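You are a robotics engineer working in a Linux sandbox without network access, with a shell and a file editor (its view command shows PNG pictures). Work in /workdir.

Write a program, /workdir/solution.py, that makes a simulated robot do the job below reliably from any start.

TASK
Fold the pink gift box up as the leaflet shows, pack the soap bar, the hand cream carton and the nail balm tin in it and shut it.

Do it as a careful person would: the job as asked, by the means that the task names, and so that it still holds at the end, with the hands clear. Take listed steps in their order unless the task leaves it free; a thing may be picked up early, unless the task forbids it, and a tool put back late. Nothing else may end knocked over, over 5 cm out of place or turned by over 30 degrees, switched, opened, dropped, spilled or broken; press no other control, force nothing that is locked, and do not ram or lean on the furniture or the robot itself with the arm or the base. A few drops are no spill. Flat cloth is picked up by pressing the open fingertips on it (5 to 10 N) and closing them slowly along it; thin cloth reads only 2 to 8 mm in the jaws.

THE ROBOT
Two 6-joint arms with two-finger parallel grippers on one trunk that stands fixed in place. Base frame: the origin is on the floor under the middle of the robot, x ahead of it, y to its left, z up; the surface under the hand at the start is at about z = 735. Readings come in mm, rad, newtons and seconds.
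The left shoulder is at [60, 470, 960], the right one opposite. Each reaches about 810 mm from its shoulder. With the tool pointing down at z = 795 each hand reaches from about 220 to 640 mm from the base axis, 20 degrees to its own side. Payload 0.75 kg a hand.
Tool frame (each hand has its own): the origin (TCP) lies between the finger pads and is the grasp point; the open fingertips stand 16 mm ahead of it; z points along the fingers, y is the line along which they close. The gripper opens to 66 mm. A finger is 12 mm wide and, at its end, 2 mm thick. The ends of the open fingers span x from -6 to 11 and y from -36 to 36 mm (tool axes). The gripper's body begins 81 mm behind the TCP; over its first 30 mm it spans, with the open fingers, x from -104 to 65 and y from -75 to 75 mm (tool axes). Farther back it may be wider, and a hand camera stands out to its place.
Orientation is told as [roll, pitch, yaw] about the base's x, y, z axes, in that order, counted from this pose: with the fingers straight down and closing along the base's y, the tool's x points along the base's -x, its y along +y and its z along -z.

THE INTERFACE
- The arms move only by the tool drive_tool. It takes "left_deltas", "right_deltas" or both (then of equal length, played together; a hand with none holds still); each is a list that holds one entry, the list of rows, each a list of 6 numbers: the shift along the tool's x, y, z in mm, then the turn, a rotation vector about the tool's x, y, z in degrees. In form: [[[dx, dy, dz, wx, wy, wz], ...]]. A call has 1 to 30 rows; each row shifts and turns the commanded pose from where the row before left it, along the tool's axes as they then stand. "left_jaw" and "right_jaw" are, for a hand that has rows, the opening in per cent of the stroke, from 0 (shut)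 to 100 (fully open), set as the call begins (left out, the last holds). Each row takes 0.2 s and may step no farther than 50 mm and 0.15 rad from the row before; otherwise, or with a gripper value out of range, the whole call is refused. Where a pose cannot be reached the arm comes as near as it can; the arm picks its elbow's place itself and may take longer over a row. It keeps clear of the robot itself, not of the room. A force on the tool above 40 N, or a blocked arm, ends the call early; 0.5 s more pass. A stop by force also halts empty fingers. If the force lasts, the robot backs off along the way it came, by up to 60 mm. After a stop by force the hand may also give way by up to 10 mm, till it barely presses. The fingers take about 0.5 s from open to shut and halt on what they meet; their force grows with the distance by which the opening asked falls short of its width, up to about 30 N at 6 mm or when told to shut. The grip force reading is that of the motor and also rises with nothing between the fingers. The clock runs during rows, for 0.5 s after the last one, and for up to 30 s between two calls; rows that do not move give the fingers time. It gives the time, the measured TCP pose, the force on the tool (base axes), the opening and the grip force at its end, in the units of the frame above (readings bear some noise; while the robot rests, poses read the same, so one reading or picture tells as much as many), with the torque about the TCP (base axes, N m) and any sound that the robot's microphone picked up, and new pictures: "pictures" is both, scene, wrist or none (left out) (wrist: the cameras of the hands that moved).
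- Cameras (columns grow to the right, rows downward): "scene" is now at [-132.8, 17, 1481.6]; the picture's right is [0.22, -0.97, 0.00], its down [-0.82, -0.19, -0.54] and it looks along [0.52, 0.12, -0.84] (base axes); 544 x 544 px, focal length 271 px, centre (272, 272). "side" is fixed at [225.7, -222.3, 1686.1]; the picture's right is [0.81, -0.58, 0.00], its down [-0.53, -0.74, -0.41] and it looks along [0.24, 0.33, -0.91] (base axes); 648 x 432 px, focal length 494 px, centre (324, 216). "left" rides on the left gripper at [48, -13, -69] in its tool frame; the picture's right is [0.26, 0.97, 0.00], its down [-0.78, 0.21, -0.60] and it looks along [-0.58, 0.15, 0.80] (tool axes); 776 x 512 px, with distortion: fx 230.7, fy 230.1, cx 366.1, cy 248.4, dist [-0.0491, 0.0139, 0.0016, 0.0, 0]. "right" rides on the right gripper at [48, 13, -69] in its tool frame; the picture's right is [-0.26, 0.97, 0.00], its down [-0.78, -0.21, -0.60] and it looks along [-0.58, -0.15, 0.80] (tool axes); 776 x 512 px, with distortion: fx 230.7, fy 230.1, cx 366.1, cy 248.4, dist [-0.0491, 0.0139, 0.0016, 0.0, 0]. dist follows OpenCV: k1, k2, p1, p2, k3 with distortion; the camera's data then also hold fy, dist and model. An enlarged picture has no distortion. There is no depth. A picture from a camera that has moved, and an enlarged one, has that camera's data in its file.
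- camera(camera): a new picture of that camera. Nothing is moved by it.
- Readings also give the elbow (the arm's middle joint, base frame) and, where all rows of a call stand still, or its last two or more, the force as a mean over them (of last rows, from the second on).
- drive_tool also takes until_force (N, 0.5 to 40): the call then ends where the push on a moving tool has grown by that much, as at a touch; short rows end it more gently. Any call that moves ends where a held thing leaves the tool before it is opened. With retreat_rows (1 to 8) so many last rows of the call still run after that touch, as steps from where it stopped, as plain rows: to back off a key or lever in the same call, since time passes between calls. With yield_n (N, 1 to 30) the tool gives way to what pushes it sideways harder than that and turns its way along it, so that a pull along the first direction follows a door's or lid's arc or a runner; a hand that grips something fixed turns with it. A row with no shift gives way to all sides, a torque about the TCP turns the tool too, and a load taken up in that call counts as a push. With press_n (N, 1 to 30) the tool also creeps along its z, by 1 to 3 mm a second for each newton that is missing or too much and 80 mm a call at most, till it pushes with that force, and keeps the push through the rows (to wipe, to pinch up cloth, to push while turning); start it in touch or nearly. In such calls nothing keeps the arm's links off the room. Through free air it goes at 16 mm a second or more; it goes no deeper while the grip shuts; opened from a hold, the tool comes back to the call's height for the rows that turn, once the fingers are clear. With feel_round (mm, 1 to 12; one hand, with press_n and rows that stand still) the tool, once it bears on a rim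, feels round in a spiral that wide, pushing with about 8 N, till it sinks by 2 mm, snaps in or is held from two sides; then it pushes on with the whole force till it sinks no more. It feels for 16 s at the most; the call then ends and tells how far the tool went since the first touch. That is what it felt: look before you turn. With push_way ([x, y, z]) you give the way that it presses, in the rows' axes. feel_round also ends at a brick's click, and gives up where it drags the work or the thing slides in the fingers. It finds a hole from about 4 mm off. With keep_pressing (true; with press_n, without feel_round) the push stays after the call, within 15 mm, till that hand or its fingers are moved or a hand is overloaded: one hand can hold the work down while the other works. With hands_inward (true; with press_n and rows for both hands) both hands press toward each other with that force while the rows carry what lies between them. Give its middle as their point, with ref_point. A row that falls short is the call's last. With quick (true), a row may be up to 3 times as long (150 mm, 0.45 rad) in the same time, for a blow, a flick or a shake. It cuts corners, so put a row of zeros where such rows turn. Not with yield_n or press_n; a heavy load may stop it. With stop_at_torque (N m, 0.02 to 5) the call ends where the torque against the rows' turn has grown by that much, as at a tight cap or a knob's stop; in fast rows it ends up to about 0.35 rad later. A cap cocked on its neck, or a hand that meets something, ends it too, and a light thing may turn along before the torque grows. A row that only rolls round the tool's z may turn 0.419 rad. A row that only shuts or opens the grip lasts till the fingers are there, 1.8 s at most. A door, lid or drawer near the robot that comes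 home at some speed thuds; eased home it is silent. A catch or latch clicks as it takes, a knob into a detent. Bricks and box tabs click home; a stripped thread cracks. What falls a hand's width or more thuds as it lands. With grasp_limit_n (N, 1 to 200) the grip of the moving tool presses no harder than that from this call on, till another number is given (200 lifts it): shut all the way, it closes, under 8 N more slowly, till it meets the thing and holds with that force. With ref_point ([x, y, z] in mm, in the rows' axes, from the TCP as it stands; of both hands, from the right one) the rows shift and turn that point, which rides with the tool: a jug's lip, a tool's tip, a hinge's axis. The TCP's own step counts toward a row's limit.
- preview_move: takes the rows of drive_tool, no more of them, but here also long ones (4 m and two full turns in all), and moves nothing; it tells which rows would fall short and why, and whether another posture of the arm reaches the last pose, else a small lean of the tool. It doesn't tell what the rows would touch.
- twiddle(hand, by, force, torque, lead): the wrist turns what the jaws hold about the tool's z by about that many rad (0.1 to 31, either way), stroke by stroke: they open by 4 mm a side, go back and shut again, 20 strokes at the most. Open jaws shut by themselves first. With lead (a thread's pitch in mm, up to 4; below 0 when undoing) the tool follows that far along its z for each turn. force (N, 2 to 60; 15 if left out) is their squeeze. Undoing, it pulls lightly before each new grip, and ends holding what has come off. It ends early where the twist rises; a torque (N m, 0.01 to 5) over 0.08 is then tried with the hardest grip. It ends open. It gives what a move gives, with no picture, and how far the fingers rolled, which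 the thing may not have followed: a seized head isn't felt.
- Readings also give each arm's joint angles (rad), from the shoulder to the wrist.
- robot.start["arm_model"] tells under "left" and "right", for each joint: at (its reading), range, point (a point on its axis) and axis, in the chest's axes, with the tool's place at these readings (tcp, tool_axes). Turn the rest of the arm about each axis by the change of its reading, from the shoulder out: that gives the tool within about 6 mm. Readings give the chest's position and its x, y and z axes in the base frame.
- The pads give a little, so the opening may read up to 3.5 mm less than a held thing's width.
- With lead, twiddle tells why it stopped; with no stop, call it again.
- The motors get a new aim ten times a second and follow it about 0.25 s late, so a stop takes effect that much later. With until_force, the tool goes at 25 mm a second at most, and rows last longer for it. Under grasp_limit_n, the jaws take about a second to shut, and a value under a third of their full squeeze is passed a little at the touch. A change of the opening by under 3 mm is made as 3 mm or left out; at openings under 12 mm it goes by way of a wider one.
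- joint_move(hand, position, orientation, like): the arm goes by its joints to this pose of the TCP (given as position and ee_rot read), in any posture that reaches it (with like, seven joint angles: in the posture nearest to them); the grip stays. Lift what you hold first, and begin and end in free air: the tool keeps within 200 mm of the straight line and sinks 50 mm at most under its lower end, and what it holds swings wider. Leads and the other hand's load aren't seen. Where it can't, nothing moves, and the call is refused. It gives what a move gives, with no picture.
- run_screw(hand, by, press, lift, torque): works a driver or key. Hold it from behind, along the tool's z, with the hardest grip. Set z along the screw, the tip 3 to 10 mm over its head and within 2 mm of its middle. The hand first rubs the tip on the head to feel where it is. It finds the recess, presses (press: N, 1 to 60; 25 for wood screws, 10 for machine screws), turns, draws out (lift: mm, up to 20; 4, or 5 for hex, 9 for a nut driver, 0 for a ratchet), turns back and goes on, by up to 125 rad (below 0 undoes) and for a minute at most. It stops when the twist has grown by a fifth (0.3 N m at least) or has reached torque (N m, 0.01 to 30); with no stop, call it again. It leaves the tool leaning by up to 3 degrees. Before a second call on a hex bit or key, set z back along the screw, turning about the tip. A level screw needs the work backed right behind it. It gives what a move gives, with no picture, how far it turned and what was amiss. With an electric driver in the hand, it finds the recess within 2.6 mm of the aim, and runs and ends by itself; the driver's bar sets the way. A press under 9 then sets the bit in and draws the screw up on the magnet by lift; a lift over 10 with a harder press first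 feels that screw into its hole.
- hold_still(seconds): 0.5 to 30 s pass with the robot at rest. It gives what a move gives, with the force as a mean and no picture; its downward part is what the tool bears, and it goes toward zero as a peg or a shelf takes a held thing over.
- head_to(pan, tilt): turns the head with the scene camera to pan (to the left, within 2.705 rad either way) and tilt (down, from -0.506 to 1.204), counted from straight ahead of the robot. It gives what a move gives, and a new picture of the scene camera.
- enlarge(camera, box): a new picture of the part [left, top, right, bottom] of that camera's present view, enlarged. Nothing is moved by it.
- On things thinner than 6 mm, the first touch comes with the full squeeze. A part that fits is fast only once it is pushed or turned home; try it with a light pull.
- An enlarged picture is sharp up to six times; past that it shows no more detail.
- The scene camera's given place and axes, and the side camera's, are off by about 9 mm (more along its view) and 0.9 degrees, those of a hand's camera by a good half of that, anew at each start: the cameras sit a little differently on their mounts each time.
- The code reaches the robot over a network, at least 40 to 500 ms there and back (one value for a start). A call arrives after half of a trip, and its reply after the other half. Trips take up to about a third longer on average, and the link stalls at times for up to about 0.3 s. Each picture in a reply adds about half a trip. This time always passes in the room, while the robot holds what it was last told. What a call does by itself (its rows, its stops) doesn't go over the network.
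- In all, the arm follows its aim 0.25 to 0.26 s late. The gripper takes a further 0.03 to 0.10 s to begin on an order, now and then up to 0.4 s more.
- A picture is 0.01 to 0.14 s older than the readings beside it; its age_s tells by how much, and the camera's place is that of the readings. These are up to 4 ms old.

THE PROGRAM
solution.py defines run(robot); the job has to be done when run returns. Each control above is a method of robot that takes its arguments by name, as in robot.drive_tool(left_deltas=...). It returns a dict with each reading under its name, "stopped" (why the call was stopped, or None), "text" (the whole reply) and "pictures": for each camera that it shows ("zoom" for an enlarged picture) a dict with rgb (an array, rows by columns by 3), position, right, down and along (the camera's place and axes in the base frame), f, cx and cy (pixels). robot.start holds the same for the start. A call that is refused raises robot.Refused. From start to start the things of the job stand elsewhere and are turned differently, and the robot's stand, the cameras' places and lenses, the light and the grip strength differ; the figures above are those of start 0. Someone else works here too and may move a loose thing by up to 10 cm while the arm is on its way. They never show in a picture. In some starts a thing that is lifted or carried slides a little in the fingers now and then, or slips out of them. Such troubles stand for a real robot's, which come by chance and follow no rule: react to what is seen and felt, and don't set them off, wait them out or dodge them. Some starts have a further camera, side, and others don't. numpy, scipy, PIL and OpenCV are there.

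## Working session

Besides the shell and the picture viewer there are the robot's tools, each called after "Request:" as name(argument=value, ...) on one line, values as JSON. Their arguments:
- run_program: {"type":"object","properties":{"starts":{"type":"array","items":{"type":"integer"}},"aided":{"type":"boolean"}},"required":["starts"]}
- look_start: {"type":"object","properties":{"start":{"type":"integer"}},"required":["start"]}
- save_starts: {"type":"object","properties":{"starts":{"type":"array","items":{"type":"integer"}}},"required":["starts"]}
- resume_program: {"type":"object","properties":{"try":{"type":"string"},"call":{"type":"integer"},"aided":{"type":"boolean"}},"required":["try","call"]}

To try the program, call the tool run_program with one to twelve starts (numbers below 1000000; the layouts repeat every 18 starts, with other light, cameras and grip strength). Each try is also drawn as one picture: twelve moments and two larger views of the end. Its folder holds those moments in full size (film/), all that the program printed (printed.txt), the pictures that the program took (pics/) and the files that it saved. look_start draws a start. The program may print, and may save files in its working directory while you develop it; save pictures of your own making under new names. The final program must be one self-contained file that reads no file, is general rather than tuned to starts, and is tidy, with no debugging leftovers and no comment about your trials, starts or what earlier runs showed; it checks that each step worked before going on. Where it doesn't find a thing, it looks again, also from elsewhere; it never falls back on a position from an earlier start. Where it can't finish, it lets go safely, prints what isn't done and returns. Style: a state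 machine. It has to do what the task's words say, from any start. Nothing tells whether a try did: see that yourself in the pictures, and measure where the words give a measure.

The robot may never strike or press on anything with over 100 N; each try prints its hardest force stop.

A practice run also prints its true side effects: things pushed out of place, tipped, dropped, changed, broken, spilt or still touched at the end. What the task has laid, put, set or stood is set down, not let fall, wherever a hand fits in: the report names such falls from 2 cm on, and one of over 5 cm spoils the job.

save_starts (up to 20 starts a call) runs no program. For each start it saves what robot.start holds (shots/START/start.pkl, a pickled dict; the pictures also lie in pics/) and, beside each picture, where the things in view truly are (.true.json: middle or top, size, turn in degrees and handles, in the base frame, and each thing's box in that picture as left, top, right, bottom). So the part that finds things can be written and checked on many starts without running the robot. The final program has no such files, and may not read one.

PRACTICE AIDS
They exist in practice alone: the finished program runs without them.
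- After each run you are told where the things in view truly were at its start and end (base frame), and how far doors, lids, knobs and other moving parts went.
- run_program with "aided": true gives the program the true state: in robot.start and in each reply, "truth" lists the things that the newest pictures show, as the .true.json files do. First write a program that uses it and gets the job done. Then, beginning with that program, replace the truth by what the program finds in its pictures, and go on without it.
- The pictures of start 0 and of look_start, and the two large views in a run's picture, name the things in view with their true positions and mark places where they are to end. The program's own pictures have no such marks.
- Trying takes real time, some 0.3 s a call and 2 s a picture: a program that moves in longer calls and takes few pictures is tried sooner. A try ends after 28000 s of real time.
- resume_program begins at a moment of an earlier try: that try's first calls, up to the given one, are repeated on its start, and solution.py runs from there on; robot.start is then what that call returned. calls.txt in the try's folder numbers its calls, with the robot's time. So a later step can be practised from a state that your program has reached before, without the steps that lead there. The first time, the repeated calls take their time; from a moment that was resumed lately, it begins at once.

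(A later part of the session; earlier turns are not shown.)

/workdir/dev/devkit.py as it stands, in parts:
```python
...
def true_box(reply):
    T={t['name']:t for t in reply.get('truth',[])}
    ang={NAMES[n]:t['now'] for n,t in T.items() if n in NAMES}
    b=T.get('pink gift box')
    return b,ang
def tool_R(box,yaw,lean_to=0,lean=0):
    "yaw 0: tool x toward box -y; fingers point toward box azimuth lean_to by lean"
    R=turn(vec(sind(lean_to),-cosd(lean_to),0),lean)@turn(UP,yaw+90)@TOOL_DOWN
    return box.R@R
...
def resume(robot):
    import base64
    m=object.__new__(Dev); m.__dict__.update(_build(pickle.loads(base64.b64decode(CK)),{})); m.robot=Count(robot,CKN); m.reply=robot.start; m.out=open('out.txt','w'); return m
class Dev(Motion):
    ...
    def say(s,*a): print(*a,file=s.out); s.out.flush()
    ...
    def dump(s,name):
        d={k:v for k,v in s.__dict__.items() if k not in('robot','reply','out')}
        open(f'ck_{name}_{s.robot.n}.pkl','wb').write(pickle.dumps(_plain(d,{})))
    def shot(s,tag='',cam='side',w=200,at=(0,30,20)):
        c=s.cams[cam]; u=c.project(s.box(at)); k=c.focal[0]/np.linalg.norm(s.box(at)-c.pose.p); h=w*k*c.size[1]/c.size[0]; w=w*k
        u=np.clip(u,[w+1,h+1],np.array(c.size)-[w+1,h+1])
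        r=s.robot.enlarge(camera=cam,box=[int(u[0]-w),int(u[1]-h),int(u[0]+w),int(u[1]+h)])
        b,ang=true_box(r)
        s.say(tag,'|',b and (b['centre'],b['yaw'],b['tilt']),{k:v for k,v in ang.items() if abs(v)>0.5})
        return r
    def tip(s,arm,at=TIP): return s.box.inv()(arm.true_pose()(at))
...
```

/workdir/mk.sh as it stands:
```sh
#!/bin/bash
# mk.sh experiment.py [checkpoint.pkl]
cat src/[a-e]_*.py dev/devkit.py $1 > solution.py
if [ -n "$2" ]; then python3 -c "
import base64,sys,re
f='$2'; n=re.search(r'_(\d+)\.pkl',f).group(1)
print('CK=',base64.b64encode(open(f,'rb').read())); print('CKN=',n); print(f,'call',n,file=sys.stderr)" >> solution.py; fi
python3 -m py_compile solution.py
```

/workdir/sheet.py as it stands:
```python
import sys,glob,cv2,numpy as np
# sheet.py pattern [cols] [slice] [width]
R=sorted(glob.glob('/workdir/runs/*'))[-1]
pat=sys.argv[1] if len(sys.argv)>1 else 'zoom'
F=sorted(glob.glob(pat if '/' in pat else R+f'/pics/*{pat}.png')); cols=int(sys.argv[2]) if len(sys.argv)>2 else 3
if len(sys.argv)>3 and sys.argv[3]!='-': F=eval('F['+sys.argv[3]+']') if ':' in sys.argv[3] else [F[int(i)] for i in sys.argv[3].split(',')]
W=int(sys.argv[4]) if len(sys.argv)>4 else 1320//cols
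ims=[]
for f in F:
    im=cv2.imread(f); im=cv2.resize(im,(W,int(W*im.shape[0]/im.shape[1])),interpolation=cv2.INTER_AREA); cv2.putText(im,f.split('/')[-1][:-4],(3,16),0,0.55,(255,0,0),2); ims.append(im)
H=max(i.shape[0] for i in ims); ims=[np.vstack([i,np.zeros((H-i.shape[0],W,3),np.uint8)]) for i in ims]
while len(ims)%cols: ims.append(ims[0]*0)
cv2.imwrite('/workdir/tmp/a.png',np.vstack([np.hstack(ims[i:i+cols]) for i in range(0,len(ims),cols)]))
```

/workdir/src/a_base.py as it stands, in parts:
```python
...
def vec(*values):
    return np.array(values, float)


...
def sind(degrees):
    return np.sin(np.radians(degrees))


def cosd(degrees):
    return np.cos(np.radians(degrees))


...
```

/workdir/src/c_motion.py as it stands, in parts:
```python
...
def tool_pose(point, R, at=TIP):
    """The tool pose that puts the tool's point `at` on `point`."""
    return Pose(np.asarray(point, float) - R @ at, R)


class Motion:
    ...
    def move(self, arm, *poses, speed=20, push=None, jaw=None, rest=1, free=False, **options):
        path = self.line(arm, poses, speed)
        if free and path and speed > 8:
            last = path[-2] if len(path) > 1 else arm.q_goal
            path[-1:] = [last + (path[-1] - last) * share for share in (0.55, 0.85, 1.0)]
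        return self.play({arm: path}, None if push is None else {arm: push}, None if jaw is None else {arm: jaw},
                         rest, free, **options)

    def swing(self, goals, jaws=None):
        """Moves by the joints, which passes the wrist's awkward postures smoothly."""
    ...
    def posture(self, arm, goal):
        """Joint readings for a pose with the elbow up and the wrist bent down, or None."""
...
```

```bash
cd /workdir && ls start0/pics shots shots/5 shots/5/pics runs/009_start5 && cat runs/009_start5/out.txt && cat shots/5/pics/*scene.true.json | head -c 5000
```

```text
runs/009_start5:
calls.txt
ck_cal_23.pkl
ck_held_31.pkl
film
film.png
out.txt
pics
printed.txt
solution.py

shots:
0
1
10
11
12
13
14
15
16
17
2
3
4
5
6
7
8
9

shots/5:
pics
start.pkl

shots/5/pics:
000_left.json
000_left.png
000_left.true.json
000_right.json
000_right.png
000_right.true.json
000_scene.json
000_scene.png
000_scene.true.json
000_side.json
000_side.png
000_side.true.json

start0/pics:
000_left.json
000_left.png
000_right.json
000_right.png
000_scene.json
000_scene.png
000_side.json
000_side.png
left 171 [-0.2 -6.4 -1. ] [0.] [ 0.4 13.8 -9.9  3.2 13.3 -0.9]
left 168 [-2.7  4.  -1.2] [1.2 0.6] [ 1.6 -3.7 -1.9  0.8  3.9  5.2]
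left 137 [-0.4 -2.2 -1.1] [1.6 1.  0.6] [-1.2  6.5 -3.2 -1.7  3.  -3.7]
left 171 [ 0.7 -0.5 -0.1] [1.3 1.5 0.6 0.4] [-0.6 -0.8 -7.  -0.1  6.4  4.3]
left 141 [ 0.5 -0.6  0.1] [1.  1.9 0.6 0.4 1.2] [-0.8  5.9 -1.4  1.7  1.3 -3.3]
left 159 [-0.6  0.9 -1. ] [1.3 1.9 0.7 0.4 1.2 0.7] [ 1.2 -0.9 -6.9 -8.1 10.4  4.5]
[ 0.5  0.4 -0.  -1.5 -0.9 -0.5 -0.2 -0.1  0.1 -0.5 -0.5 -0.1 -0.1 -0.4  0.3  0.5  0.2  0.6 -1.   0.1  1.  -0.1] [ 0.6  0.9  2.2  0.  -0.   0. ]
right 160 [  9.7 -10.4   5.5] [8.2] [  1.5  16.7   0.1 -13.7   1.4   8.1]
right 179 [ 6.2 -6.8 -2.7] [1.  0.8] [  0.3   6.5  -0.2 -11.6  11.6  -0.2]
skip right -10 90 120 None
right 157 [-1.6  4.   1.2] [0.9 1.4 1.2] [  0.4   9.2 -15.   -3.1   9.8  -7.4]
skip right 0 130 100 None
right 185 [-1.  -0.2 -0.7] [1.2 1.4 1.2 0.2] [ 1.8 -4.5 -4.1 -6.3  7.6  4.8]
[-0.4  0.4 -0.   1.5  0.9 -2.7  1.  -0.5  0.4  1.4  2.1 -0.1 -0.7 -0.4  0.1  0.6  0.7  0.7 -0.6 -0.2  0.1 -0.5] [ 0.3  1.2  3.9  0.  -0.  -0. ]
[ 1.   0.7  1.5  0.2  0.6 -1. ]
[ 1.9 -1.1 -1.9]
[ 1.4  0.4 -0.6]
[44.5 -0.1 11.6]
[44.8 -0.3  4.3] [-1.9 -3.2  6.1]
[44.6  1.9  4.6] [-2.7 -4.7 11.6]
held | ([344.0, 35.0, 736.0], -71.0, 0) {}
[-149.5    0.4   12.9]
table [-148.3    0.6    0.7] [-2.8  3.8  9.7]
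-143 [-148.5    0.6    0.6] [-5.6  9.1 10. ]
-140 [-148.6    0.     0.5] [-7.6 12.  14.4]
-137 [-148.7    0.3    0.3] [-10.   16.4  19.2]
-134 [-148.3    0.4    0.5] [-11.9  19.2  23.5]
pushed | ([344.0, 35.0, 736.0], -71.0, 0) {}
5 [-133.6    0.2    5.4] [ 0.   0.3 -1.8]
5 | ([344.0, 35.0, 736.0], -71.0, 0) {}
10 [-132.1    0.7   10.3] [-0.2  0.7 -1.2]
10 | ([345.0, 35.0, 736.0], -71.0, 0) {}
20 [-130.3    0.5   18.4] [-0.5  1.  -3.2]
20 | ([345.0, 35.0, 736.0], -71.0, 0) {}
30 [-127.7    0.5   27.2] [ 0.6 -0.1 -2.1]
30 | ([345.0, 35.0, 736.0], -71.0, 0) {}
{"time_s": 0.0, "things": [{"name": "pink gift box", "centre": [344.0, 34.0, 736.0], "size": [172.0, 119.0, 2.0], "yaw": -71.0, "tilt": 0, "foot_top_z": [735.0, 737.0], "box": [229, 264, 285, 306]}, {"name": "soap bar", "centre": [568.0, -235.0, 749.0], "size": [62.0, 40.0, 20.0], "yaw": 152.0, "tilt": 0, "foot_top_z": [739.0, 759.0], "box": [317, 226, 331, 242]}, {"name": "pink gift box inside", "top": [345.0, 34.0, 737.0], "size": [146.0, 86.0], "yaw": -71.0}, {"name": "hand cream carton", "centre": [470.0, -223.0, 749.0], "size": [90.0, 28.0, 20.0], "yaw": -126.0, "tilt": 0, "foot_top_z": [739.0, 759.0], "box": [312, 244, 337, 262]}, {"name": "nail balm tin", "centre": [517.0, -309.0, 748.0], "size": [40.0, 40.0, 18.0], "yaw": 146.0, "tilt": 0, "foot_top_z": [739.0, 757.0], "box": [339, 238, 351, 248]}, {"name": "gift goods tray", "centre": [513.0, -252.0, 739.0], "size": [180.0, 200.0, 9.0], "yaw": 146.0, "tilt": 0, "foot_top_z": [735.0, 744.0], "box": [298, 223, 362, 272]}, {"name": "pink gift box back wall", "centre": [425.0, 62.0, 736.0], "moves": "turns", "axis": [0.33, -0.94, 0.0], "pivot": [400.0, 53.0, 736.0], "now": -0.0, "shut_open": [90.0, 0.0], "box": [225, 254, 273, 278]}, {"name": "pink gift box front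 wall", "centre": [263.0, 6.0, 736.0], "moves": "turns", "axis": [-0.33, 0.94, 0.0], "pivot": [287.0, 14.0, 736.0], "now": -0.0, "shut_open": [90.0, 0.0], "box": [237, 290, 292, 315]}, {"name": "pink gift box left side", "centre": [307.0, 140.0, 736.0], "moves": "turns", "axis": [0.94, 0.33, 0.0], "pivot": [315.0, 115.0, 736.0], "now": -0.0, "shut_open": [90.0, 0.0], "box": [215, 278, 237, 310]}, {"name": "pink gift box wall top", "centre": [236.0, -4.0, 736.0], "moves": "turns", "axis": [-0.33, 0.94, 0.0], "pivot": [238.0, -3.0, 736.0], "now": -0.0, "shut_open": [90.0, 0.0], "box": [256, 303, 291, 315]}, {"name": "pink gift box left back ear", "centre": [387.0, 167.0, 736.0], "handles": [[411.0, 164.0, 736.0]], "moves": "turns", "axis": [0.33, -0.94, 0.0], "pivot": [361.0, 159.0, 736.0], "now": 0.0, "shut_open": [90.0, 0.0], "box": [213, 267, 228, 282]}, {"name": "pink gift box right side", "centre": [380.0, -72.0, 736.0], "moves": "turns", "axis": [-0.94, -0.33, 0.0], "pivot": [372.0, -48.0, 736.0], "now": -0.0, "shut_open": [90.0, 0.0], "box": [274, 261, 299, 290]}, {"name": "pink gift box left front ear", "centre": [225.0, 111.0, 736.0], "handles": [[207.0, 94.0, 736.0]], "moves": "turns", "axis": [-0.33, 0.94, 0.0], "pivot": [253.0, 121.0, 736.0], "now": -0.0, "shut_open": [90.0, 0.0], "box": [223, 305, 240, 315]}, {"name": "pink gift box right back ear", "centre": [460.0, -44.0, 736.0], "handles": [[479.0, -33.0, 736.0]], "moves": "turns", "axis": [0.33, -0.94, 0.0], "pivot": [434.0, -54.0, 736.0], "now": 0.0, "shut_open": [90.0, 0.0], "box": [269, 251, 286, 265]}, {"name": "pink gift box inner wall", "centre": [209.0, -13.0, 736.0], "handles": [[193.0, -19.0, 736.0]], "moves": "turns", "axis": [-0.33, 0.94, 0.0], "pivot": [234.0, -4.0, 736.0], "now": -0.0, "shut_open":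 [90.0, 0.0], "box": [260, 304, 295, 315]}, {"name": "pink gift box right front ear", "centre": [298.0, -100.0, 736.0], "handles": [[276.0, -104.0, 736.0]], "moves": "turns", "axis": [-0.33, 0.94, 0.0], "pivot": [326.0, -91.0, 736.0], "now": -0.0, "shut_open": [90.0, 0.0], "box": [286, 285, 303, 304]}]}
```

View /workdir/start0/pics/000_side.png

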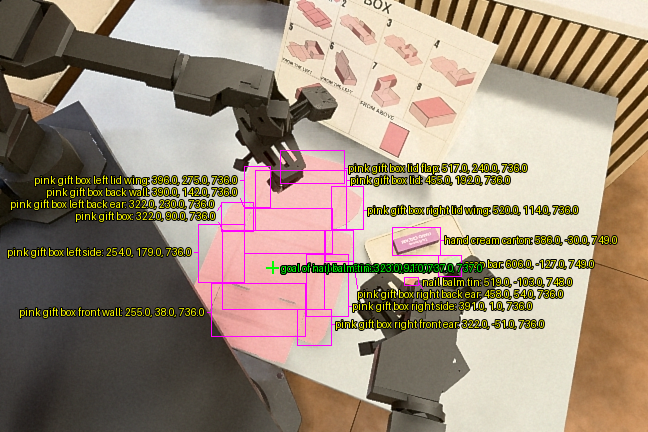

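```bash
cd /workdir && cat > dev/e8.py <<'EOF'
def run(robot):
    m=resume(robot); box=m.box; L=m.L; R=m.R
    gap=40
    AT=vec(3.5,gap/2+0.4,16)
    def P(p,lean): return tool_pose(box(p),tool_R(box,0,0,lean),AT)
    def F(f): return box.R@vec(*f)
    def log(t): m.say(t,m.tip(L,AT),box.R.T@L.force,L.gap,L.q[4].round(2))
    lean=20
    m.move(L,P((-146,0,25),lean),jaw=gap,free=True); log('a')
    m.move(L,P((-144,0,10),lean),free=True); log('b')
    m.move(L,P((-143,0,4),lean),speed=2); log('c')
    for z in (2.5,1.5,0.7):
        m.move(L,P((-143,0,z),lean),speed=2); log(z)
    for x in(-141,-139):
        m.move(L,P((x,0,0.7),lean),speed=2,push=F((2,0,0))); log(x)
    m.move(L,P((-138.5,0,0.7),lean),speed=2,push=F((5,0,0)),rest=2); log('push')
    m.shot('pushed')
    for a in(5,10,20,30,45):
        m.move(L,P((-86-52*cosd(a),0,0.7+52*sind(a)),lean),speed=2,push=F((5*cosd(a),0,-5*sind(a)))); log(a); m.shot(a,'scene')
EOF
./mk.sh dev/e8.py runs/009_start5/ck_held_31.pkl
```

```text
runs/009_start5/ck_held_31.pkl call 31
```

Request:
resume_program(try="009_start5", call=31, aided=true)

```text
start 5: the program ran to its end; ended at 106 s after 20 calls; force stops 0; side effects: gift box is still touched; picture: runs/010_start5/film.png
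truly, at the start (base frame, mm): pink gift box middle [344.0, 34.0, 736.0], turned -71.0 degrees; soap bar middle [568.0, -235.0, 749.0], turned 152.0 degrees; pink gift box inside top [345.0, 34.0, 737.0], turned -71.0 degrees; hand cream carton middle [470.0, -223.0, 749.0], turned -126.0 degrees; nail balm tin middle [517.0, -309.0, 748.0], turned 146.0 degrees; gift goods tray middle [513.0, -252.0, 739.0], turned 146.0 degrees; pink gift box back wall middle [425.0, 62.0, 736.0], turned to -0.0 degrees (shut 90.0, open 0.0); pink gift box front wall middle [263.0, 6.0, 736.0], turned to -0.0 degrees (shut 90.0, open 0.0); pink gift box left side middle [307.0, 140.0, 736.0], turned to -0.0 degrees (shut 90.0, open 0.0); pink gift box wall top middle [236.0, -4.0, 736.0], turned to -0.0 degrees (shut 90.0, open 0.0); pink gift box left back ear middle [387.0, 167.0, 736.0], turned to 0.0 degrees (shut 90.0, open 0.0); pink gift box right side middle [380.0, -72.0, 736.0], turned to -0.0 degrees (shut 90.0, open 0.0); pink gift box left front ear middle [225.0, 111.0, 736.0], turned to -0.0 degrees (shut 90.0, open 0.0); pink gift box right back ear middle [460.0, -44.0, 736.0], turned to 0.0 degrees (shut 90.0, open 0.0); pink gift box inner wall middle [209.0, -13.0, 736.0], turned to -0.0 degrees (shut 90.0, open 0.0); pink gift box right front ear middle [298.0, -100.0, 736.0], turned to -0.0 degrees (shut 90.0, open 0.0)
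truly, at the end (base frame, mm): pink gift box middle [345.0, 34.0, 736.0], turned -71.0 degrees; soap bar middle [568.0, -235.0, 749.0], turned 152.0 degrees; pink gift box inside top [346.0, 35.0, 737.0], turned -71.0 degrees; hand cream carton middle [470.0, -223.0, 749.0], turned -126.0 degrees; nail balm tin middle [517.0, -309.0, 748.0], turned 146.0 degrees; pink gift box left side middle [308.0, 140.0, 736.0], turned to 0.1 degrees (shut 90.0, open 0.0); pink gift box right side middle [382.0, -71.0, 736.0], turned to 0.0 degrees (shut 90.0, open 0.0); pink gift box front wall middle [264.0, 7.0, 736.0], turned to 0.0 degrees (shut 90.0, open 0.0); pink gift box back wall middle [426.0, 62.0, 736.0], turned to 0.0 degrees (shut 90.0, open 0.0); pink gift box left back ear middle [389.0, 168.0, 736.0], turned to 0.0 degrees (shut 90.0, open 0.0); pink gift box left front ear middle [227.0, 112.0, 736.0], turned to 0.0 degrees (shut 90.0, open 0.0); pink gift box right front ear middle [300.0, -99.0, 736.0], turned to 0.0 degrees (shut 90.0, open 0.0); pink gift box right back ear middle [462.0, -43.0, 736.0], turned to 0.0 degrees (shut 90.0, open 0.0); pink gift box wall top middle [237.0, -3.0, 736.0], turned to 0.0 degrees (shut 90.0, open 0.0); pink gift box inner wall middle [211.0, -12.0, 736.0], turned to 0.0 degrees (shut 90.0, open 0.0); pink gift box lid middle [503.0, 89.0, 736.0], turned to -0.0 degrees (shut 90.0, open 0.0)
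truly, parts that move: pink gift box back wall turns from 90 (shut) to 0 (open) degrees: -0 at the start, -0 to -0 on the way, 0 at the end; pink gift box front wall turns from 90 (shut) to 0 (open) degrees: -0 at the start, -0 to -0 on the way, 0 at the end; pink gift box left side turns from 90 (shut) to 0 (open) degrees: -0 at the start, -0 to 0.3 on the way, 0.1 at the end; pink gift box wall top turns from 90 (shut) to 0 (open) degrees: -0 at the start, -0 to -0 on the way, 0 at the end; pink gift box left back ear turns from 90 (shut) to 0 (open) degrees: 0 at the start, 0 to 0 on the way, 0 at the end; pink gift box right side turns from 90 (shut) to 0 (open) degrees: -0 at the start, -0 to -0 on the way, 0 at the end; pink gift box left front ear turns from 90 (shut) to 0 (open) degrees: -0 at the start, -0 to -0 on the way, 0 at the end; pink gift box right back ear turns from 90 (shut) to 0 (open) degrees: 0 at the start, 0 to 0 on the way, 0 at the end
```

```bash
cd /workdir && cat runs/010_start5/out.txt; python3 sheet.py zoom 3
```

```text
a [-146.2   -0.2   25.7] [-0.3  1.   2. ] 40.0 0.33
b [-143.1   -0.7   10.3] [-2.  -1.3  0.8] 40.0 0.29
c [-142.8   -0.7    4.3] [-1.6 -0.8  0.8] 40.0 0.28
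2.5 [-142.4   -0.6    2.9] [-1.7 -0.7  2.3] 40.0 0.27
1.5 [-142.6   -0.6    1.5] [-1.1 -0.9  1.7] 40.0 0.27
0.7 [-142.3   -0.6    1.4] [-1.2 -2.3  1.4] 40.0 0.27
-141 [-140.1    0.5    1.8] [-2.9 -1.1  1.2] 40.0 0.27
-139 [-138.8    0.8    1.3] [-3.7 -0.8  0.3] 40.4 0.27
push [-138.7    1.1    1.5] [-6.7 -1.1 -0.2] 41.2 0.28
pushed | ([345.0, 35.0, 736.0], -71.0, 0) {}
5 [-132.4    0.4    8.6] [ 0.2  0.6 -1.7] 40.0 0.28
5 | ([345.0, 34.0, 736.0], -71.0, 0) {}
10 [-130.7    1.8   13.5] [-0.1 -0.4 -2.9] 40.0 0.28
10 | ([345.0, 34.0, 736.0], -71.0, 0) {}
20 [-129.6    1.    20.6] [-0.7 -0.3 -2.1] 40.0 0.32
20 | ([345.0, 34.0, 736.0], -71.0, 0) {}
30 [-128.1    0.6   27.9] [ 0.1 -0.3 -2.7] 40.0 0.34
30 | ([345.0, 34.0, 736.0], -71.0, 0) {}
45 [-121.3    0.4   37.3] [ 0.6 -0.1 -2. ] 40.0 0.39
45 | ([345.0, 34.0, 736.0], -71.0, 0) {}
```

View /workdir/tmp/a.png

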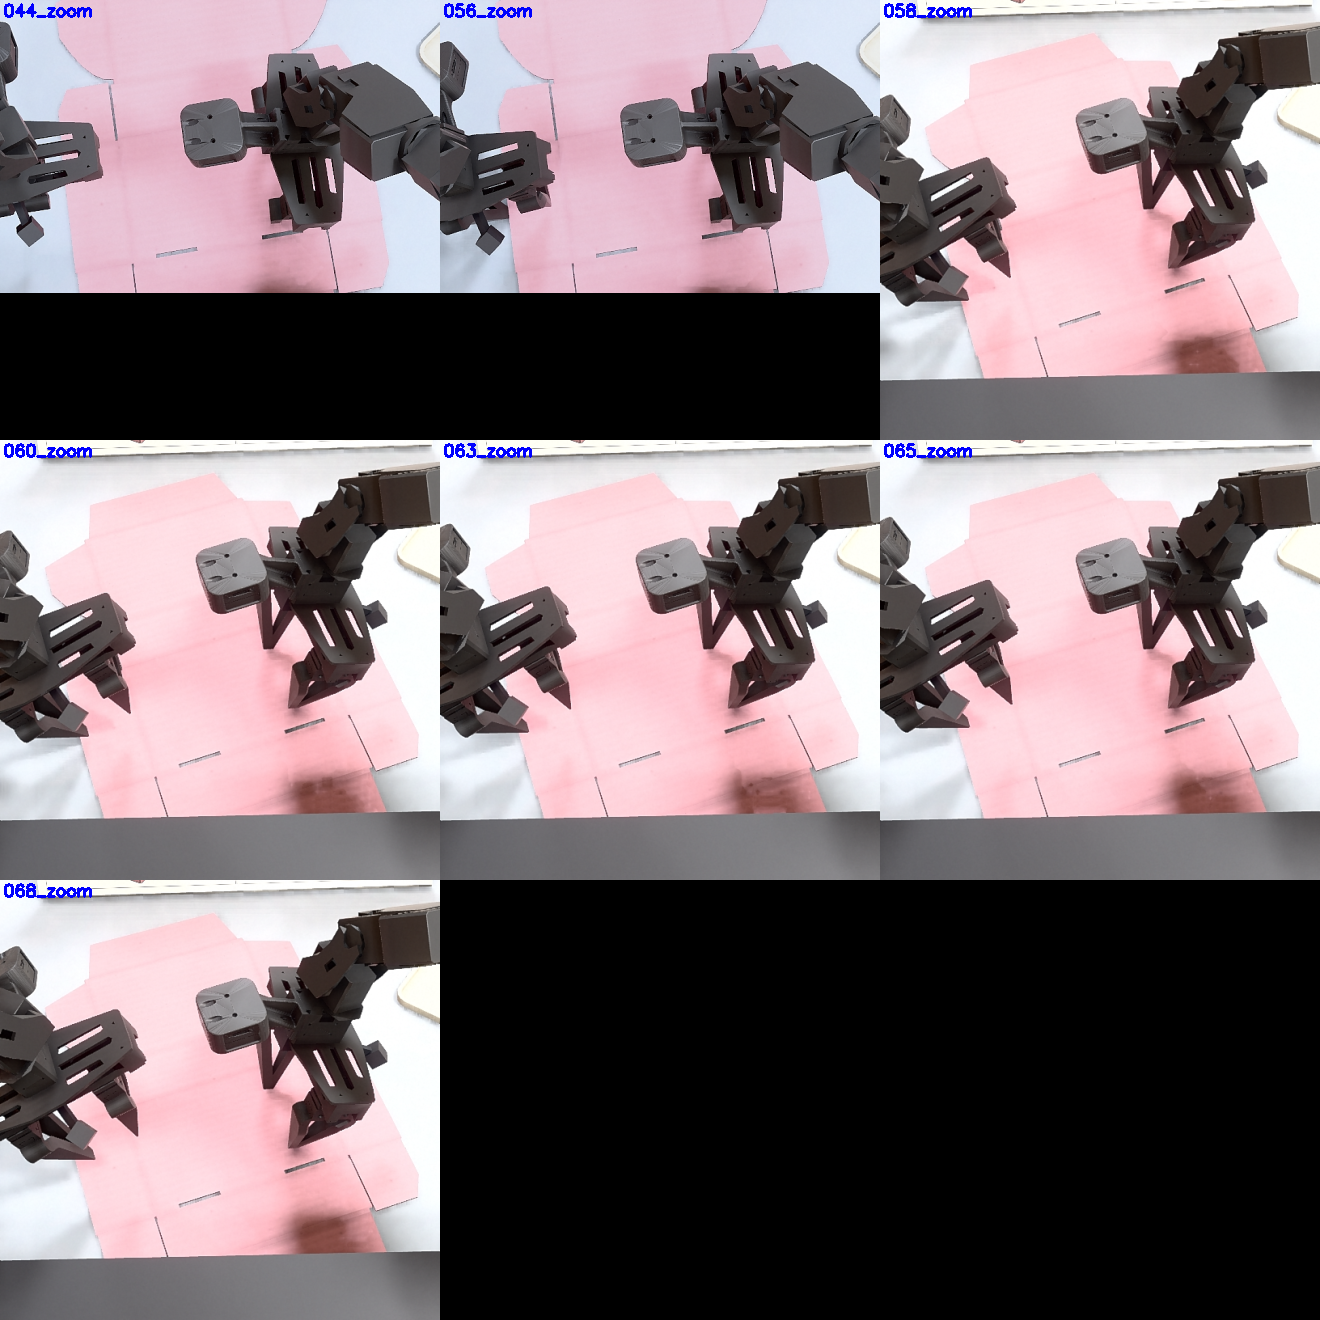

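```bash
cd /workdir && cat >> dev/devkit.py <<'EOF'
def wshot(m,arm,tag=''):
    r=m.robot.camera(camera=arm.side); b,ang=true_box(r)
    m.say(tag,'|',b and (b['centre'],b['yaw'],b['tilt']),{k:v for k,v in ang.items() if abs(v)>0.15})
    return ang
EOF
cat > dev/e9.py <<'EOF'
def run(robot):
    m=resume(robot); box=m.box; L=m.L; R=m.R
    def F(f): return box.R@vec(*f)
    Q=tool_R(box,90,0,15)
    m.swing({L:m.posture(L,tool_pose(box((-45,0,50)),Q))},{L:66})
    for p in((-45,0,25),(-45,0,12)):
        m.move(L,tool_pose(box(p),Q),free=True)
    m.move(L,tool_pose(box((-45,0,3)),Q),speed=2)
    m.move(L,push=np.linspace(L.push,(0,0,-6),3),rest=3); m.say(m.tip(L),L.force,L.q)
    gap=40
    AT=vec(3.5,-gap/2-0.4,16)
    def P(p,lean): return tool_pose(box(p),tool_R(box,0,180,lean),AT)
    def log(t): m.say(t,m.tip(R,AT),box.R.T@R.force,R.gap,R.q[4].round(2))
    m.swing({R:m.posture(R,P((146,0,50),30))},{R:gap})
    m.move(R,P((146,0,25),30),free=True); log('a')
    m.dump('heldL')
    for lean,push in((45,2),(35,2),(20,2)):
        m.say('== lean',lean)
        m.move(R,P((146,0,20),lean),free=True,push=(0,0,0)); log('a')
        m.move(R,P((144,0,10),lean),free=True); log('b')
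        m.move(R,P((143,0,4),lean),speed=2); log('c')
        for z in (1.5,0,-1):
            m.move(R,P((143,0,z),lean),speed=2); log(z)
        for x in(141,139,138,137,136):
            m.move(R,P((x,0,-0.5),lean),speed=2,push=F((-push,0,0))); log(x)
        wshot(m,R,'pushed')
        for z in(1,2.5,4,7,10):
            m.move(R,P((136,0,z),lean),speed=1); log(z); 
            if z in (2.5,4,10): wshot(m,R,z)
        m.move(R,P((146,0,12),lean),speed=4,push=(0,0,0)); wshot(m,R,'off')
EOF
./mk.sh dev/e9.py runs/009_start5/ck_cal_23.pkl
```

```text
runs/009_start5/ck_cal_23.pkl call 23
```

Request:
resume_program(try="009_start5", call=23, aided=true)

```text
start 5: the program ran to its end; ended at 158 s after 73 calls; force stops 0; side effects: gift box is still touched; picture: runs/011_start5/film.png
truly, at the start (base frame, mm): pink gift box middle [344.0, 34.0, 736.0], turned -71.0 degrees; soap bar middle [568.0, -235.0, 749.0], turned 152.0 degrees; pink gift box inside top [345.0, 34.0, 737.0], turned -71.0 degrees; hand cream carton middle [470.0, -223.0, 749.0], turned -126.0 degrees; nail balm tin middle [517.0, -309.0, 748.0], turned 146.0 degrees; gift goods tray middle [513.0, -252.0, 739.0], turned 146.0 degrees; pink gift box back wall middle [425.0, 62.0, 736.0], turned to -0.0 degrees (shut 90.0, open 0.0); pink gift box front wall middle [263.0, 6.0, 736.0], turned to -0.0 degrees (shut 90.0, open 0.0); pink gift box left side middle [307.0, 140.0, 736.0], turned to -0.0 degrees (shut 90.0, open 0.0); pink gift box wall top middle [236.0, -4.0, 736.0], turned to -0.0 degrees (shut 90.0, open 0.0); pink gift box left back ear middle [387.0, 167.0, 736.0], turned to 0.0 degrees (shut 90.0, open 0.0); pink gift box right side middle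 [380.0, -72.0, 736.0], turned to -0.0 degrees (shut 90.0, open 0.0); pink gift box left front ear middle [225.0, 111.0, 736.0], turned to -0.0 degrees (shut 90.0, open 0.0); pink gift box right back ear middle [460.0, -44.0, 736.0], turned to 0.0 degrees (shut 90.0, open 0.0); pink gift box inner wall middle [209.0, -13.0, 736.0], turned to -0.0 degrees (shut 90.0, open 0.0); pink gift box right front ear middle [298.0, -100.0, 736.0], turned to -0.0 degrees (shut 90.0, open 0.0)
truly, at the end (base frame, mm): pink gift box middle [347.0, 32.0, 736.0], turned -70.0 degrees; soap bar middle [568.0, -235.0, 749.0], turned 152.0 degrees; pink gift box inside top [348.0, 32.0, 737.0], turned -70.0 degrees; hand cream carton middle [470.0, -223.0, 749.0], turned -126.0 degrees; nail balm tin middle [517.0, -309.0, 748.0], turned 146.0 degrees; pink gift box right side middle [385.0, -73.0, 736.0], turned to 0.8 degrees (shut 90.0, open 0.0); pink gift box left side middle [308.0, 137.0, 736.0], turned to 0.0 degrees (shut 90.0, open 0.0); pink gift box right front ear middle [304.0, -103.0, 736.0], turned to 0.0 degrees (shut 90.0, open 0.0); pink gift box right back ear middle [465.0, -44.0, 736.0], turned to 0.0 degrees (shut 90.0, open 0.0); pink gift box front wall middle [266.0, 3.0, 736.0], turned to 0.0 degrees (shut 90.0, open 0.0); pink gift box back wall middle [427.0, 61.0, 736.0], turned to 0.0 degrees (shut 90.0, open 0.0); pink gift box left front ear middle [227.0, 107.0, 736.0], turned to 0.0 degrees (shut 90.0, open 0.0); pink gift box left back ear middle [388.0, 166.0, 736.0], turned to 0.0 degrees (shut 90.0, open 0.0); pink gift box wall top middle [239.0, -7.0, 736.0], turned to -0.0 degrees (shut 90.0, open 0.0); pink gift box inner wall middle [213.0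, -17.0, 736.0], turned to -0.0 degrees (shut 90.0, open 0.0); pink gift box lid middle [504.0, 89.0, 736.0], turned to -0.0 degrees (shut 90.0, open 0.0)
truly, parts that move: pink gift box back wall turns from 90 (shut) to 0 (open) degrees: -0 at the start, -0 to -0 on the way, 0 at the end; pink gift box front wall turns from 90 (shut) to 0 (open) degrees: -0 at the start, -0 to -0 on the way, 0 at the end; pink gift box left side turns from 90 (shut) to 0 (open) degrees: -0 at the start, -0 to -0 on the way, 0 at the end; pink gift box wall top turns from 90 (shut) to 0 (open) degrees: -0 at the start, -0 to -0 on the way, -0 at the end; pink gift box left back ear turns from 90 (shut) to 0 (open) degrees: 0 at the start, 0 to 0 on the way, 0 at the end; pink gift box right side turns from 90 (shut) to 0 (open) degrees: -0 at the start, -0 to 5.8 on the way, 0.8 at the end; pink gift box left front ear turns from 90 (shut) to 0 (open) degrees: -0 at the start, -0 to -0 on the way, 0 at the end; pink gift box right back ear turns from 90 (shut) to 0 (open) degrees: 0 at the start, 0 to 0 on the way, 0 at the end
```

```bash
cd /workdir && cat $(ls -d runs/* | tail -1)/out.txt
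```

```text
[-42.7   1.    3.6] [0.8 0.7 8. ] [0.9 0.6 1.8 0.2 0.5 2.7]
a [146.6  -3.3  22.8] [0.9 0.1 0.7] 40.0 0.76
== lean 45
a [146.1   0.9  21.7] [-0.3 -0.4  0.9] 40.0 0.85
b [143.9   1.8  11.2] [ 1.  -2.1  1.8] 40.0 0.83
c [142.4   0.7   4.1] [ 0.8 -3.   1.4] 40.0 0.83
1.5 [142.2   1.2   2.5] [ 0.7 -1.8  1.8] 40.0 0.82
0 [142.4   1.1   1.1] [ 1.1 -1.3  2.6] 40.0 0.82
-1 [142.4   1.1   1.1] [ 1.8 -3.9  4.3] 39.6 0.82
141 [142.3   1.3   0.6] [ 3.2 -4.7  3.5] 40.0 0.82
139 [142.2   2.2   0.9] [ 3.6 -4.   3.8] 40.0 0.82
138 [141.4   2.4   1. ] [ 4.1 -3.5  5. ] 40.0 0.82
137 [141.4   2.4   1. ] [ 3.6 -3.7  5.9] 40.0 0.82
136 [141.3   2.7   0.5] [ 4.3 -3.5  5.1] 40.0 0.82
pushed | ([347.0, 32.0, 736.0], -70.0, 0) {}
1 [141.5   3.8   2.1] [ 1.3  5.4 -2.7] 40.4 0.82
2.5 [141.8   3.    2. ] [ 1.   2.5 -3. ] 40.4 0.82
2.5 | ([347.0, 32.0, 736.0], -70.0, 0) {'right': 1.0}
4 [141.3   3.5   3.8] [ 1.7  3.1 -2.6] 40.4 0.82
4 | ([347.0, 32.0, 736.0], -70.0, 0) {'right': 2.5}
7 [141.3   4.1   7.3] [ 1.8  3.5 -3.8] 40.4 0.82
10 [132.6  -2.1   9.4] [-1.7  2.3 -1.4] 40.0 0.82
10 | ([347.0, 32.0, 736.0], -70.0, 0) {}
off | ([347.0, 32.0, 736.0], -70.0, 0) {}
== lean 35
a [146.    0.5  20.1] [-0.2 -0.  -2.1] 40.0 0.76
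b [144.5   0.2   9.5] [ 0.7 -1.8  1.6] 40.0 0.75
c [142.4   0.7   4.5] [ 1.2 -1.7  0.7] 40.0 0.74
1.5 [142.4   1.2   1.8] [ 1.  -2.5  1.3] 40.0 0.74
0 [142.4   0.6   0.4] [ 1.  -1.9  2.3] 40.0 0.74
-1 [142.3   1.1   0.5] [ 2.6 -3.3  4.4] 40.0 0.74
141 [142.6   0.9   0.4] [ 4.3 -3.6  4.1] 40.0 0.74
139 [142.2   3.5  -0. ] [ 2.8 -2.1  4.1] 40.0 0.73
138 [142.2   3.5  -0. ] [ 1.8 -2.   4.1] 40.0 0.73
137 [141.9   4.3   0.4] [ 3.5 -1.9  3.7] 40.4 0.73
136 [141.8   5.    0.4] [ 5.2 -2.5  2.5] 40.4 0.73
pushed | ([347.0, 32.0, 736.0], -70.0, 0) {}
1 [141.4   5.1   0.7] [ 3.4 -0.  -1.8] 40.8 0.73
2.5 [132.    0.3   3.8] [-0.7  0.7 -2.5] 40.0 0.74
2.5 | ([347.0, 32.0, 736.0], -70.0, 0) {}
4 [131.6   1.1   6.3] [-0.3  0.5 -2.3] 40.0 0.74
4 | ([347.0, 32.0, 736.0], -70.0, 0) {}
7 [132.8  -1.2   7.2] [-1.6  2.5 -3.2] 40.0 0.74
10 [132.8  -1.8   9.1] [-1.9  2.  -3. ] 40.0 0.74
10 | ([347.0, 32.0, 736.0], -70.0, 0) {}
off | ([347.0, 32.0, 736.0], -70.0, 0) {}
== lean 20
a [146.7   1.3  19.2] [-1.2 -0.  -1.7] 40.0 0.75
b [144.3  -0.2   8.2] [ 1.8 -2.7  0.4] 40.0 0.74
c [143.9  -0.7   3. ] [ 0.8 -2.9  1.1] 40.0 0.73
1.5 [143.3   0.2   0.9] [ 1.2 -2.2  1.7] 40.0 0.73
0 [143.5   0.2  -0.1] [ 2.4 -2.3  3. ] 40.0 0.73
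-1 [143.4   0.6  -0.1] [ 2.2 -3.1  3.4] 40.0 0.72
141 [143.4   0.5  -0.1] [ 2.3 -3.5  3.1] 40.4 0.72
139 [142.2   0.9   0.4] [ 3.4 -2.7  2.3] 40.4 0.72
138 [142.2   0.9   0.4] [ 3.  -3.   2.4] 40.4 0.72
137 [141.9   2.2   0.9] [ 3.8 -3.2  3.5] 40.4 0.72
136 [142.    2.9   0.5] [ 4.7 -3.   3.8] 40.8 0.72
pushed | ([347.0, 32.0, 736.0], -70.0, 0) {}
1 [135.6   3.1   4.3] [-0.8  3.  -1.8] 40.0 0.73
2.5 [131.7   1.8   6.4] [-0.8  2.8 -2.4] 40.0 0.73
2.5 | ([347.0, 32.0, 736.0], -70.0, 0) {'right': 0.8}
4 [131.7   1.7   7.4] [-1.1  1.7 -1.5] 40.0 0.73
4 | ([347.0, 32.0, 736.0], -70.0, 0) {'right': 0.8}
7 [131.    3.1  11.3] [-1.8  1.3 -2.2] 40.0 0.73
10 [130.3   2.2  13.2] [-1.3  2.6 -2.2] 40.0 0.74
10 | ([347.0, 32.0, 736.0], -70.0, 0) {'right': 0.8}
off | ([347.0, 32.0, 736.0], -70.0, 0) {'right': 0.8}
```

```bash
cd /workdir && cat > dev/e10.py <<'EOF'
def run(robot):
    m=resume(robot); box=m.box; L=m.L; R=m.R
    def F(f): return box.R@vec(*f)
    def IN(g): return vec(3.5,-g/2-0.4,16)
    def P(p,roll,g): return tool_pose(box(p),tool_R(box,0,180,roll),IN(g))
    def log(t): m.say(t,m.tip(L,IN(L.gap)),m.tip(L,IN(L.gap)*(1,-1,1)),box.R.T@L.force,L.gap,L.q[4].round(2))
    x=-75.0
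    m.swing({L:m.posture(L,P((x,0,50),-2.5,66))},{L:66})
    m.move(L,P((x,0,25),-2.5,66),free=True); log('a')
    m.move(L,P((x,0,10),-2.5,66),free=True); log('b')
    m.move(L,P((x,0,3),-2.5,66),speed=2); log('c')
    m.move(L,push=np.linspace(L.push,(0,0,-12),4),rest=2); log('press')
    m.dump('pressed')
    wshot(m,L,'pressed')
    m.move(L,P((x-4,0,3),-2.5,58),jaw=57,rest=4); log('closed'); wshot(m,L,'closed')
    for r in(2,6,12,20,30):
        m.move(L,P((x-4,0,3),r,58),speed=5,rest=2); log(r); wshot(m,L,r)
    m.move(L,jaw=66,rest=4); log('open'); wshot(m,L,'open')
    m.robot.hold_still(seconds=3); wshot(m,L,'later')
EOF
./mk.sh dev/e10.py runs/009_start5/ck_cal_23.pkl
```

```text
runs/009_start5/ck_cal_23.pkl call 23
```

Request:
resume_program(try="009_start5", call=23, aided=true)

```text
start 5: the program ran to its end; ended at 99 s after 22 calls; force stops 0; side effects: gift box is still touched; picture: runs/012_start5/film.png
truly, at the start (base frame, mm): pink gift box middle [344.0, 34.0, 736.0], turned -71.0 degrees; soap bar middle [568.0, -235.0, 749.0], turned 152.0 degrees; pink gift box inside top [345.0, 34.0, 737.0], turned -71.0 degrees; hand cream carton middle [470.0, -223.0, 749.0], turned -126.0 degrees; nail balm tin middle [517.0, -309.0, 748.0], turned 146.0 degrees; gift goods tray middle [513.0, -252.0, 739.0], turned 146.0 degrees; pink gift box back wall middle [425.0, 62.0, 736.0], turned to -0.0 degrees (shut 90.0, open 0.0); pink gift box front wall middle [263.0, 6.0, 736.0], turned to -0.0 degrees (shut 90.0, open 0.0); pink gift box left side middle [307.0, 140.0, 736.0], turned to -0.0 degrees (shut 90.0, open 0.0); pink gift box wall top middle [236.0, -4.0, 736.0], turned to -0.0 degrees (shut 90.0, open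 0.0); pink gift box left back ear middle [387.0, 167.0, 736.0], turned to 0.0 degrees (shut 90.0, open 0.0); pink gift box right side middle [380.0, -72.0, 736.0], turned to -0.0 degrees (shut 90.0, open 0.0); pink gift box left front ear middle [225.0, 111.0, 736.0], turned to -0.0 degrees (shut 90.0, open 0.0); pink gift box right back ear middle [460.0, -44.0, 736.0], turned to 0.0 degrees (shut 90.0, open 0.0); pink gift box inner wall middle [209.0, -13.0, 736.0], turned to -0.0 degrees (shut 90.0, open 0.0); pink gift box right front ear middle [298.0, -100.0, 736.0], turned to -0.0 degrees (shut 90.0, open 0.0)
truly, at the end (base frame, mm): pink gift box middle [344.0, 32.0, 736.0], turned -72.0 degrees; soap bar middle [568.0, -235.0, 749.0], turned 152.0 degrees; pink gift box inside top [345.0, 33.0, 737.0], turned -72.0 degrees; hand cream carton middle [470.0, -223.0, 749.0], turned -126.0 degrees; nail balm tin middle [517.0, -309.0, 748.0], turned 146.0 degrees; pink gift box left side middle [309.0, 139.0, 739.0], turned to 6.6 degrees (shut 90.0, open 0.0); pink gift box left back ear middle [389.0, 165.0, 739.0], turned to 0.0 degrees (shut 90.0, open 0.0); pink gift box left front ear middle [227.0, 111.0, 739.0], turned to 0.0 degrees (shut 90.0, open 0.0); pink gift box front wall middle [263.0, 5.0, 736.0], turned to 0.0 degrees (shut 90.0, open 0.0); pink gift box back wall middle [425.0, 60.0, 736.0], turned to 0.0 degrees (shut 90.0, open 0.0); pink gift box wall top middle [236.0, -4.0, 736.0], turned to -0.0 degrees (shut 90.0, open 0.0); pink gift box left lid wing middle [474.0, 183.0, 736.0], turned to 0.0 degrees (shut 90.0, open 0.0); pink gift box inner wall middle [209.0, -13.0, 736.0], turned to -0.0 degrees (shut 90.0, open 0.0);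 pink gift box lid middle [503.0, 85.0, 736.0], turned to -0.0 degrees (shut 90.0, open 0.0); pink gift box right side middle [379.0, -74.0, 736.0], turned to 0.0 degrees (shut 90.0, open 0.0); pink gift box right back ear middle [460.0, -47.0, 736.0], turned to 0.1 degrees (shut 90.0, open 0.0)
truly, parts that move: pink gift box back wall turns from 90 (shut) to 0 (open) degrees: -0 at the start, -0 to -0 on the way, 0 at the end; pink gift box front wall turns from 90 (shut) to 0 (open) degrees: -0 at the start, -0 to -0 on the way, 0 at the end; pink gift box left side turns from 90 (shut) to 0 (open) degrees: -0 at the start, -0 to 24.6 on the way, 6.6 at the end; pink gift box wall top turns from 90 (shut) to 0 (open) degrees: -0 at the start, -0 to -0 on the way, -0 at the end; pink gift box left back ear turns from 90 (shut) to 0 (open) degrees: 0 at the start, 0 to 0 on the way, 0 at the end; pink gift box right side turns from 90 (shut) to 0 (open) degrees: -0 at the start, -0 to -0 on the way, 0 at the end; pink gift box left front ear turns from 90 (shut) to 0 (open) degrees: -0 at the start, -0 to -0 on the way, 0 at the end; pink gift box right back ear turns from 90 (shut) to 0 (open) degrees: 0 at the start, 0 to 0.1 on the way, 0.1 at the end
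```

```bash
cd /workdir && cat $(ls -d runs/* | tail -1)/out.txt
```

```text
a [-76.5  -1.   24. ] [-143.3   -1.2   21.4] [-1.  -0.7  1.8] 66.0 0.75
b [-76.8  -1.2   9.7] [-143.5   -1.1    7.2] [ 0.3 -0.1  0. ] 66.0 0.72
c [-77.8  -1.8   2.9] [-144.6   -1.7    0.8] [-3.3 -1.1  5.3] 66.0 0.7
press [-78.   -1.4   2.9] [-144.7   -1.4    0.8] [-4.2 -1.  26.4] 66.0 0.7
pressed | ([344.0, 34.0, 736.0], -71.0, 0) {}
closed [-82.2  -1.1   2.5] [-142.6   -1.     0.8] [-5.4 -1.4 21.4] 59.6 0.71
closed | ([343.0, 35.0, 736.0], -71.0, 0) {}
2 [-81.9  -0.9   2.6] [-139.4   -0.7    5.1] [-7.9 -3.9 19.7] 56.8 0.82
2 | ([343.0, 35.0, 736.0], -71.0, 0) {'left': 4.8}
6 [-81.6  -1.3   2.2] [-138.9   -1.     8.7] [-7.7 -3.2 18.4] 56.8 0.92
6 | ([343.0, 35.0, 736.0], -71.0, 0) {'left': 9.2}
12 [-81.6  -1.2   2.5] [-137.4   -0.8   15.1] [-8.5 -3.4 19.8] 56.4 1.09
12 | ([343.0, 34.0, 736.0], -71.0, 0) {'left': 16.0}
20 [-80.6  -0.7   3.2] [-133.9   -0.3   23. ] [-7.  -2.5 18.9] 56.0 1.29
20 | ([343.0, 34.0, 736.0], -71.0, 0) {'left': 24.6}
30 [-80.7  -1.    2.7] [-128.3   -0.6   30.6] [-5.2 -2.2 16.7] 54.4 1.55
30 | ([343.0, 34.0, 736.0], -71.0, 0) {'left': 6.6}
open [-78.9  -0.7   2.4] [-132.9    0.1   34.6] [-5.3 -1.2 23.3] 62.0 1.56
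open | ([344.0, 33.0, 736.0], -71.0, 0) {'left': 6.6}
later | ([344.0, 32.0, 736.0], -72.0, 0) {'left': 6.6}
```

```bash
cd /workdir && ls runs/012_start5/*.pkl && cat > dev/e11.py <<'EOF'
def run(robot):
    m=resume(robot); box=m.box; L=m.L; R=m.R
    def F(f): return box.R@vec(*f)
    def IN(g): return vec(3.5,-g/2-0.4,16)
    def P(p,roll,g): return tool_pose(box(p),tool_R(box,0,180,roll),IN(g))
    def log(t): m.say(t,m.tip(L,IN(L.gap)),m.tip(L,IN(L.gap)*(1,-1,1)),box.R.T@L.force,L.gap,m.reply['left_gripper_force'],L.q[4].round(2))
    x=-79.0
    m.move(L,P((x,0,3),-1.5,58),jaw=57,rest=4,push=(0,0,-8)); log('closed')
    for r,g in((6,57),(15,54),(28,51),(40,51)):
        m.move(L,P((x,0,3),r,57),speed=5,rest=2,jaw=g); log(r); wshot(m,L,r)
    m.move(L,P((x,0,3),40,64),jaw=66,rest=4); log('open'); wshot(m,L,'open')
    m.move(L,P((x,0,3),0,66),speed=10); log('unrolled'); wshot(m,L,'unrolled')
    m.dump('ph1')
    for g in(54,50,46,42,36,28,20,12,4):
        m.move(L,P((x,0,3),0,g),jaw=g,rest=2); log(g); a=wshot(m,L,g)
        if L.gap>g+2.5: break
    m.dump('ph2')
EOF
./mk.sh dev/e11.py runs/012_start5/ck_pressed_28.pkl
```

```text
runs/012_start5/ck_pressed_28.pklruns/012_start5/ck_pressed_28.pkl call 28
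```

Request:
resume_program(try="012_start5", call=28, aided=true)

```text
start 5: the program ran to its end; ended at 98 s after 19 calls; force stops 0; side effects: gift box is still touched; gift box left side is still touched; picture: runs/013_start5/film.png
truly, at the start (base frame, mm): pink gift box middle [344.0, 34.0, 736.0], turned -71.0 degrees; soap bar middle [568.0, -235.0, 749.0], turned 152.0 degrees; pink gift box inside top [345.0, 34.0, 737.0], turned -71.0 degrees; hand cream carton middle [470.0, -223.0, 749.0], turned -126.0 degrees; nail balm tin middle [517.0, -309.0, 748.0], turned 146.0 degrees; gift goods tray middle [513.0, -252.0, 739.0], turned 146.0 degrees; pink gift box back wall middle [425.0, 62.0, 736.0], turned to -0.0 degrees (shut 90.0, open 0.0); pink gift box front wall middle [263.0, 6.0, 736.0], turned to -0.0 degrees (shut 90.0, open 0.0); pink gift box left side middle [307.0, 140.0, 736.0], turned to -0.0 degrees (shut 90.0, open 0.0); pink gift box wall top middle [236.0, -4.0, 736.0], turned to -0.0 degrees (shut 90.0, open 0.0); pink gift box left back ear middle [387.0, 167.0, 736.0], turned to 0.0 degrees (shut 90.0, open 0.0); pink gift box right side middle [380.0, -72.0, 736.0], turned to -0.0 degrees (shut 90.0, open 0.0); pink gift box left front ear middle [225.0, 111.0, 736.0], turned to -0.0 degrees (shut 90.0, open 0.0); pink gift box right back ear middle [460.0, -44.0, 736.0], turned to 0.0 degrees (shut 90.0, open 0.0); pink gift box inner wall middle [209.0, -13.0, 736.0], turned to -0.0 degrees (shut 90.0, open 0.0); pink gift box right front ear middle [298.0, -100.0, 736.0], turned to -0.0 degrees (shut 90.0, open 0.0)
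truly, at the end (base frame, mm): pink gift box middle [348.0, 29.0, 736.0], turned -71.0 degrees; soap bar middle [568.0, -235.0, 749.0], turned 152.0 degrees; pink gift box inside top [349.0, 29.0, 737.0], turned -71.0 degrees; hand cream carton middle [470.0, -223.0, 749.0], turned -126.0 degrees; nail balm tin middle [517.0, -309.0, 748.0], turned 146.0 degrees; pink gift box left side middle [312.0, 134.0, 743.0], turned to 15.9 degrees (shut 90.0, open 0.0); pink gift box left back ear middle [393.0, 161.0, 743.0], turned to 0.0 degrees (shut 90.0, open 0.0); pink gift box left front ear middle [230.0, 106.0, 743.0], turned to 0.0 degrees (shut 90.0, open 0.0); pink gift box front wall middle [266.0, 1.0, 736.0], turned to 0.0 degrees (shut 90.0, open 0.0); pink gift box back wall middle [429.0, 56.0, 736.0], turned to 0.0 degrees (shut 90.0, open 0.0); pink gift box wall top middle [239.0, -8.0, 736.0], turned to -0.0 degrees (shut 90.0, open 0.0); pink gift box left lid wing middle [477.0, 179.0, 736.0], turned to 0.0 degrees (shut 90.0, open 0.0); pink gift box inner wall middle [213.0, -17.0, 736.0], turned to -0.0 degrees (shut 90.0, open 0.0); pink gift box lid middle [507.0, 82.0, 736.0], turned to -0.0 degrees (shut 90.0, open 0.0); pink gift box right side middle [383.0, -78.0, 736.0], turned to 0.0 degrees (shut 90.0, open 0.0); pink gift box right back ear middle [464.0, -50.0, 736.0], turned to 0.0 degrees (shut 90.0, open 0.0)
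truly, parts that move: pink gift box back wall turns from 90 (shut) to 0 (open) degrees: -0 at the start, -0 to -0 on the way, 0 at the end; pink gift box front wall turns from 90 (shut) to 0 (open) degrees: -0 at the start, -0 to -0 on the way, 0 at the end; pink gift box left side turns from 90 (shut) to 0 (open) degrees: -0 at the start, -0 to 33 on the way, 15.9 at the end; pink gift box wall top turns from 90 (shut) to 0 (open) degrees: -0 at the start, -0 to -0 on the way, -0 at the end; pink gift box left back ear turns from 90 (shut) to 0 (open) degrees: 0 at the start, 0 to 0 on the way, 0 at the end; pink gift box right side turns from 90 (shut) to 0 (open) degrees: -0 at the start, -0 to -0 on the way, 0 at the end; pink gift box left front ear turns from 90 (shut) to 0 (open) degrees: -0 at the start, -0 to -0 on the way, 0 at the end; pink gift box right back ear turns from 90 (shut) to 0 (open) degrees: 0 at the start, 0 to 0 on the way, 0 at the end
```

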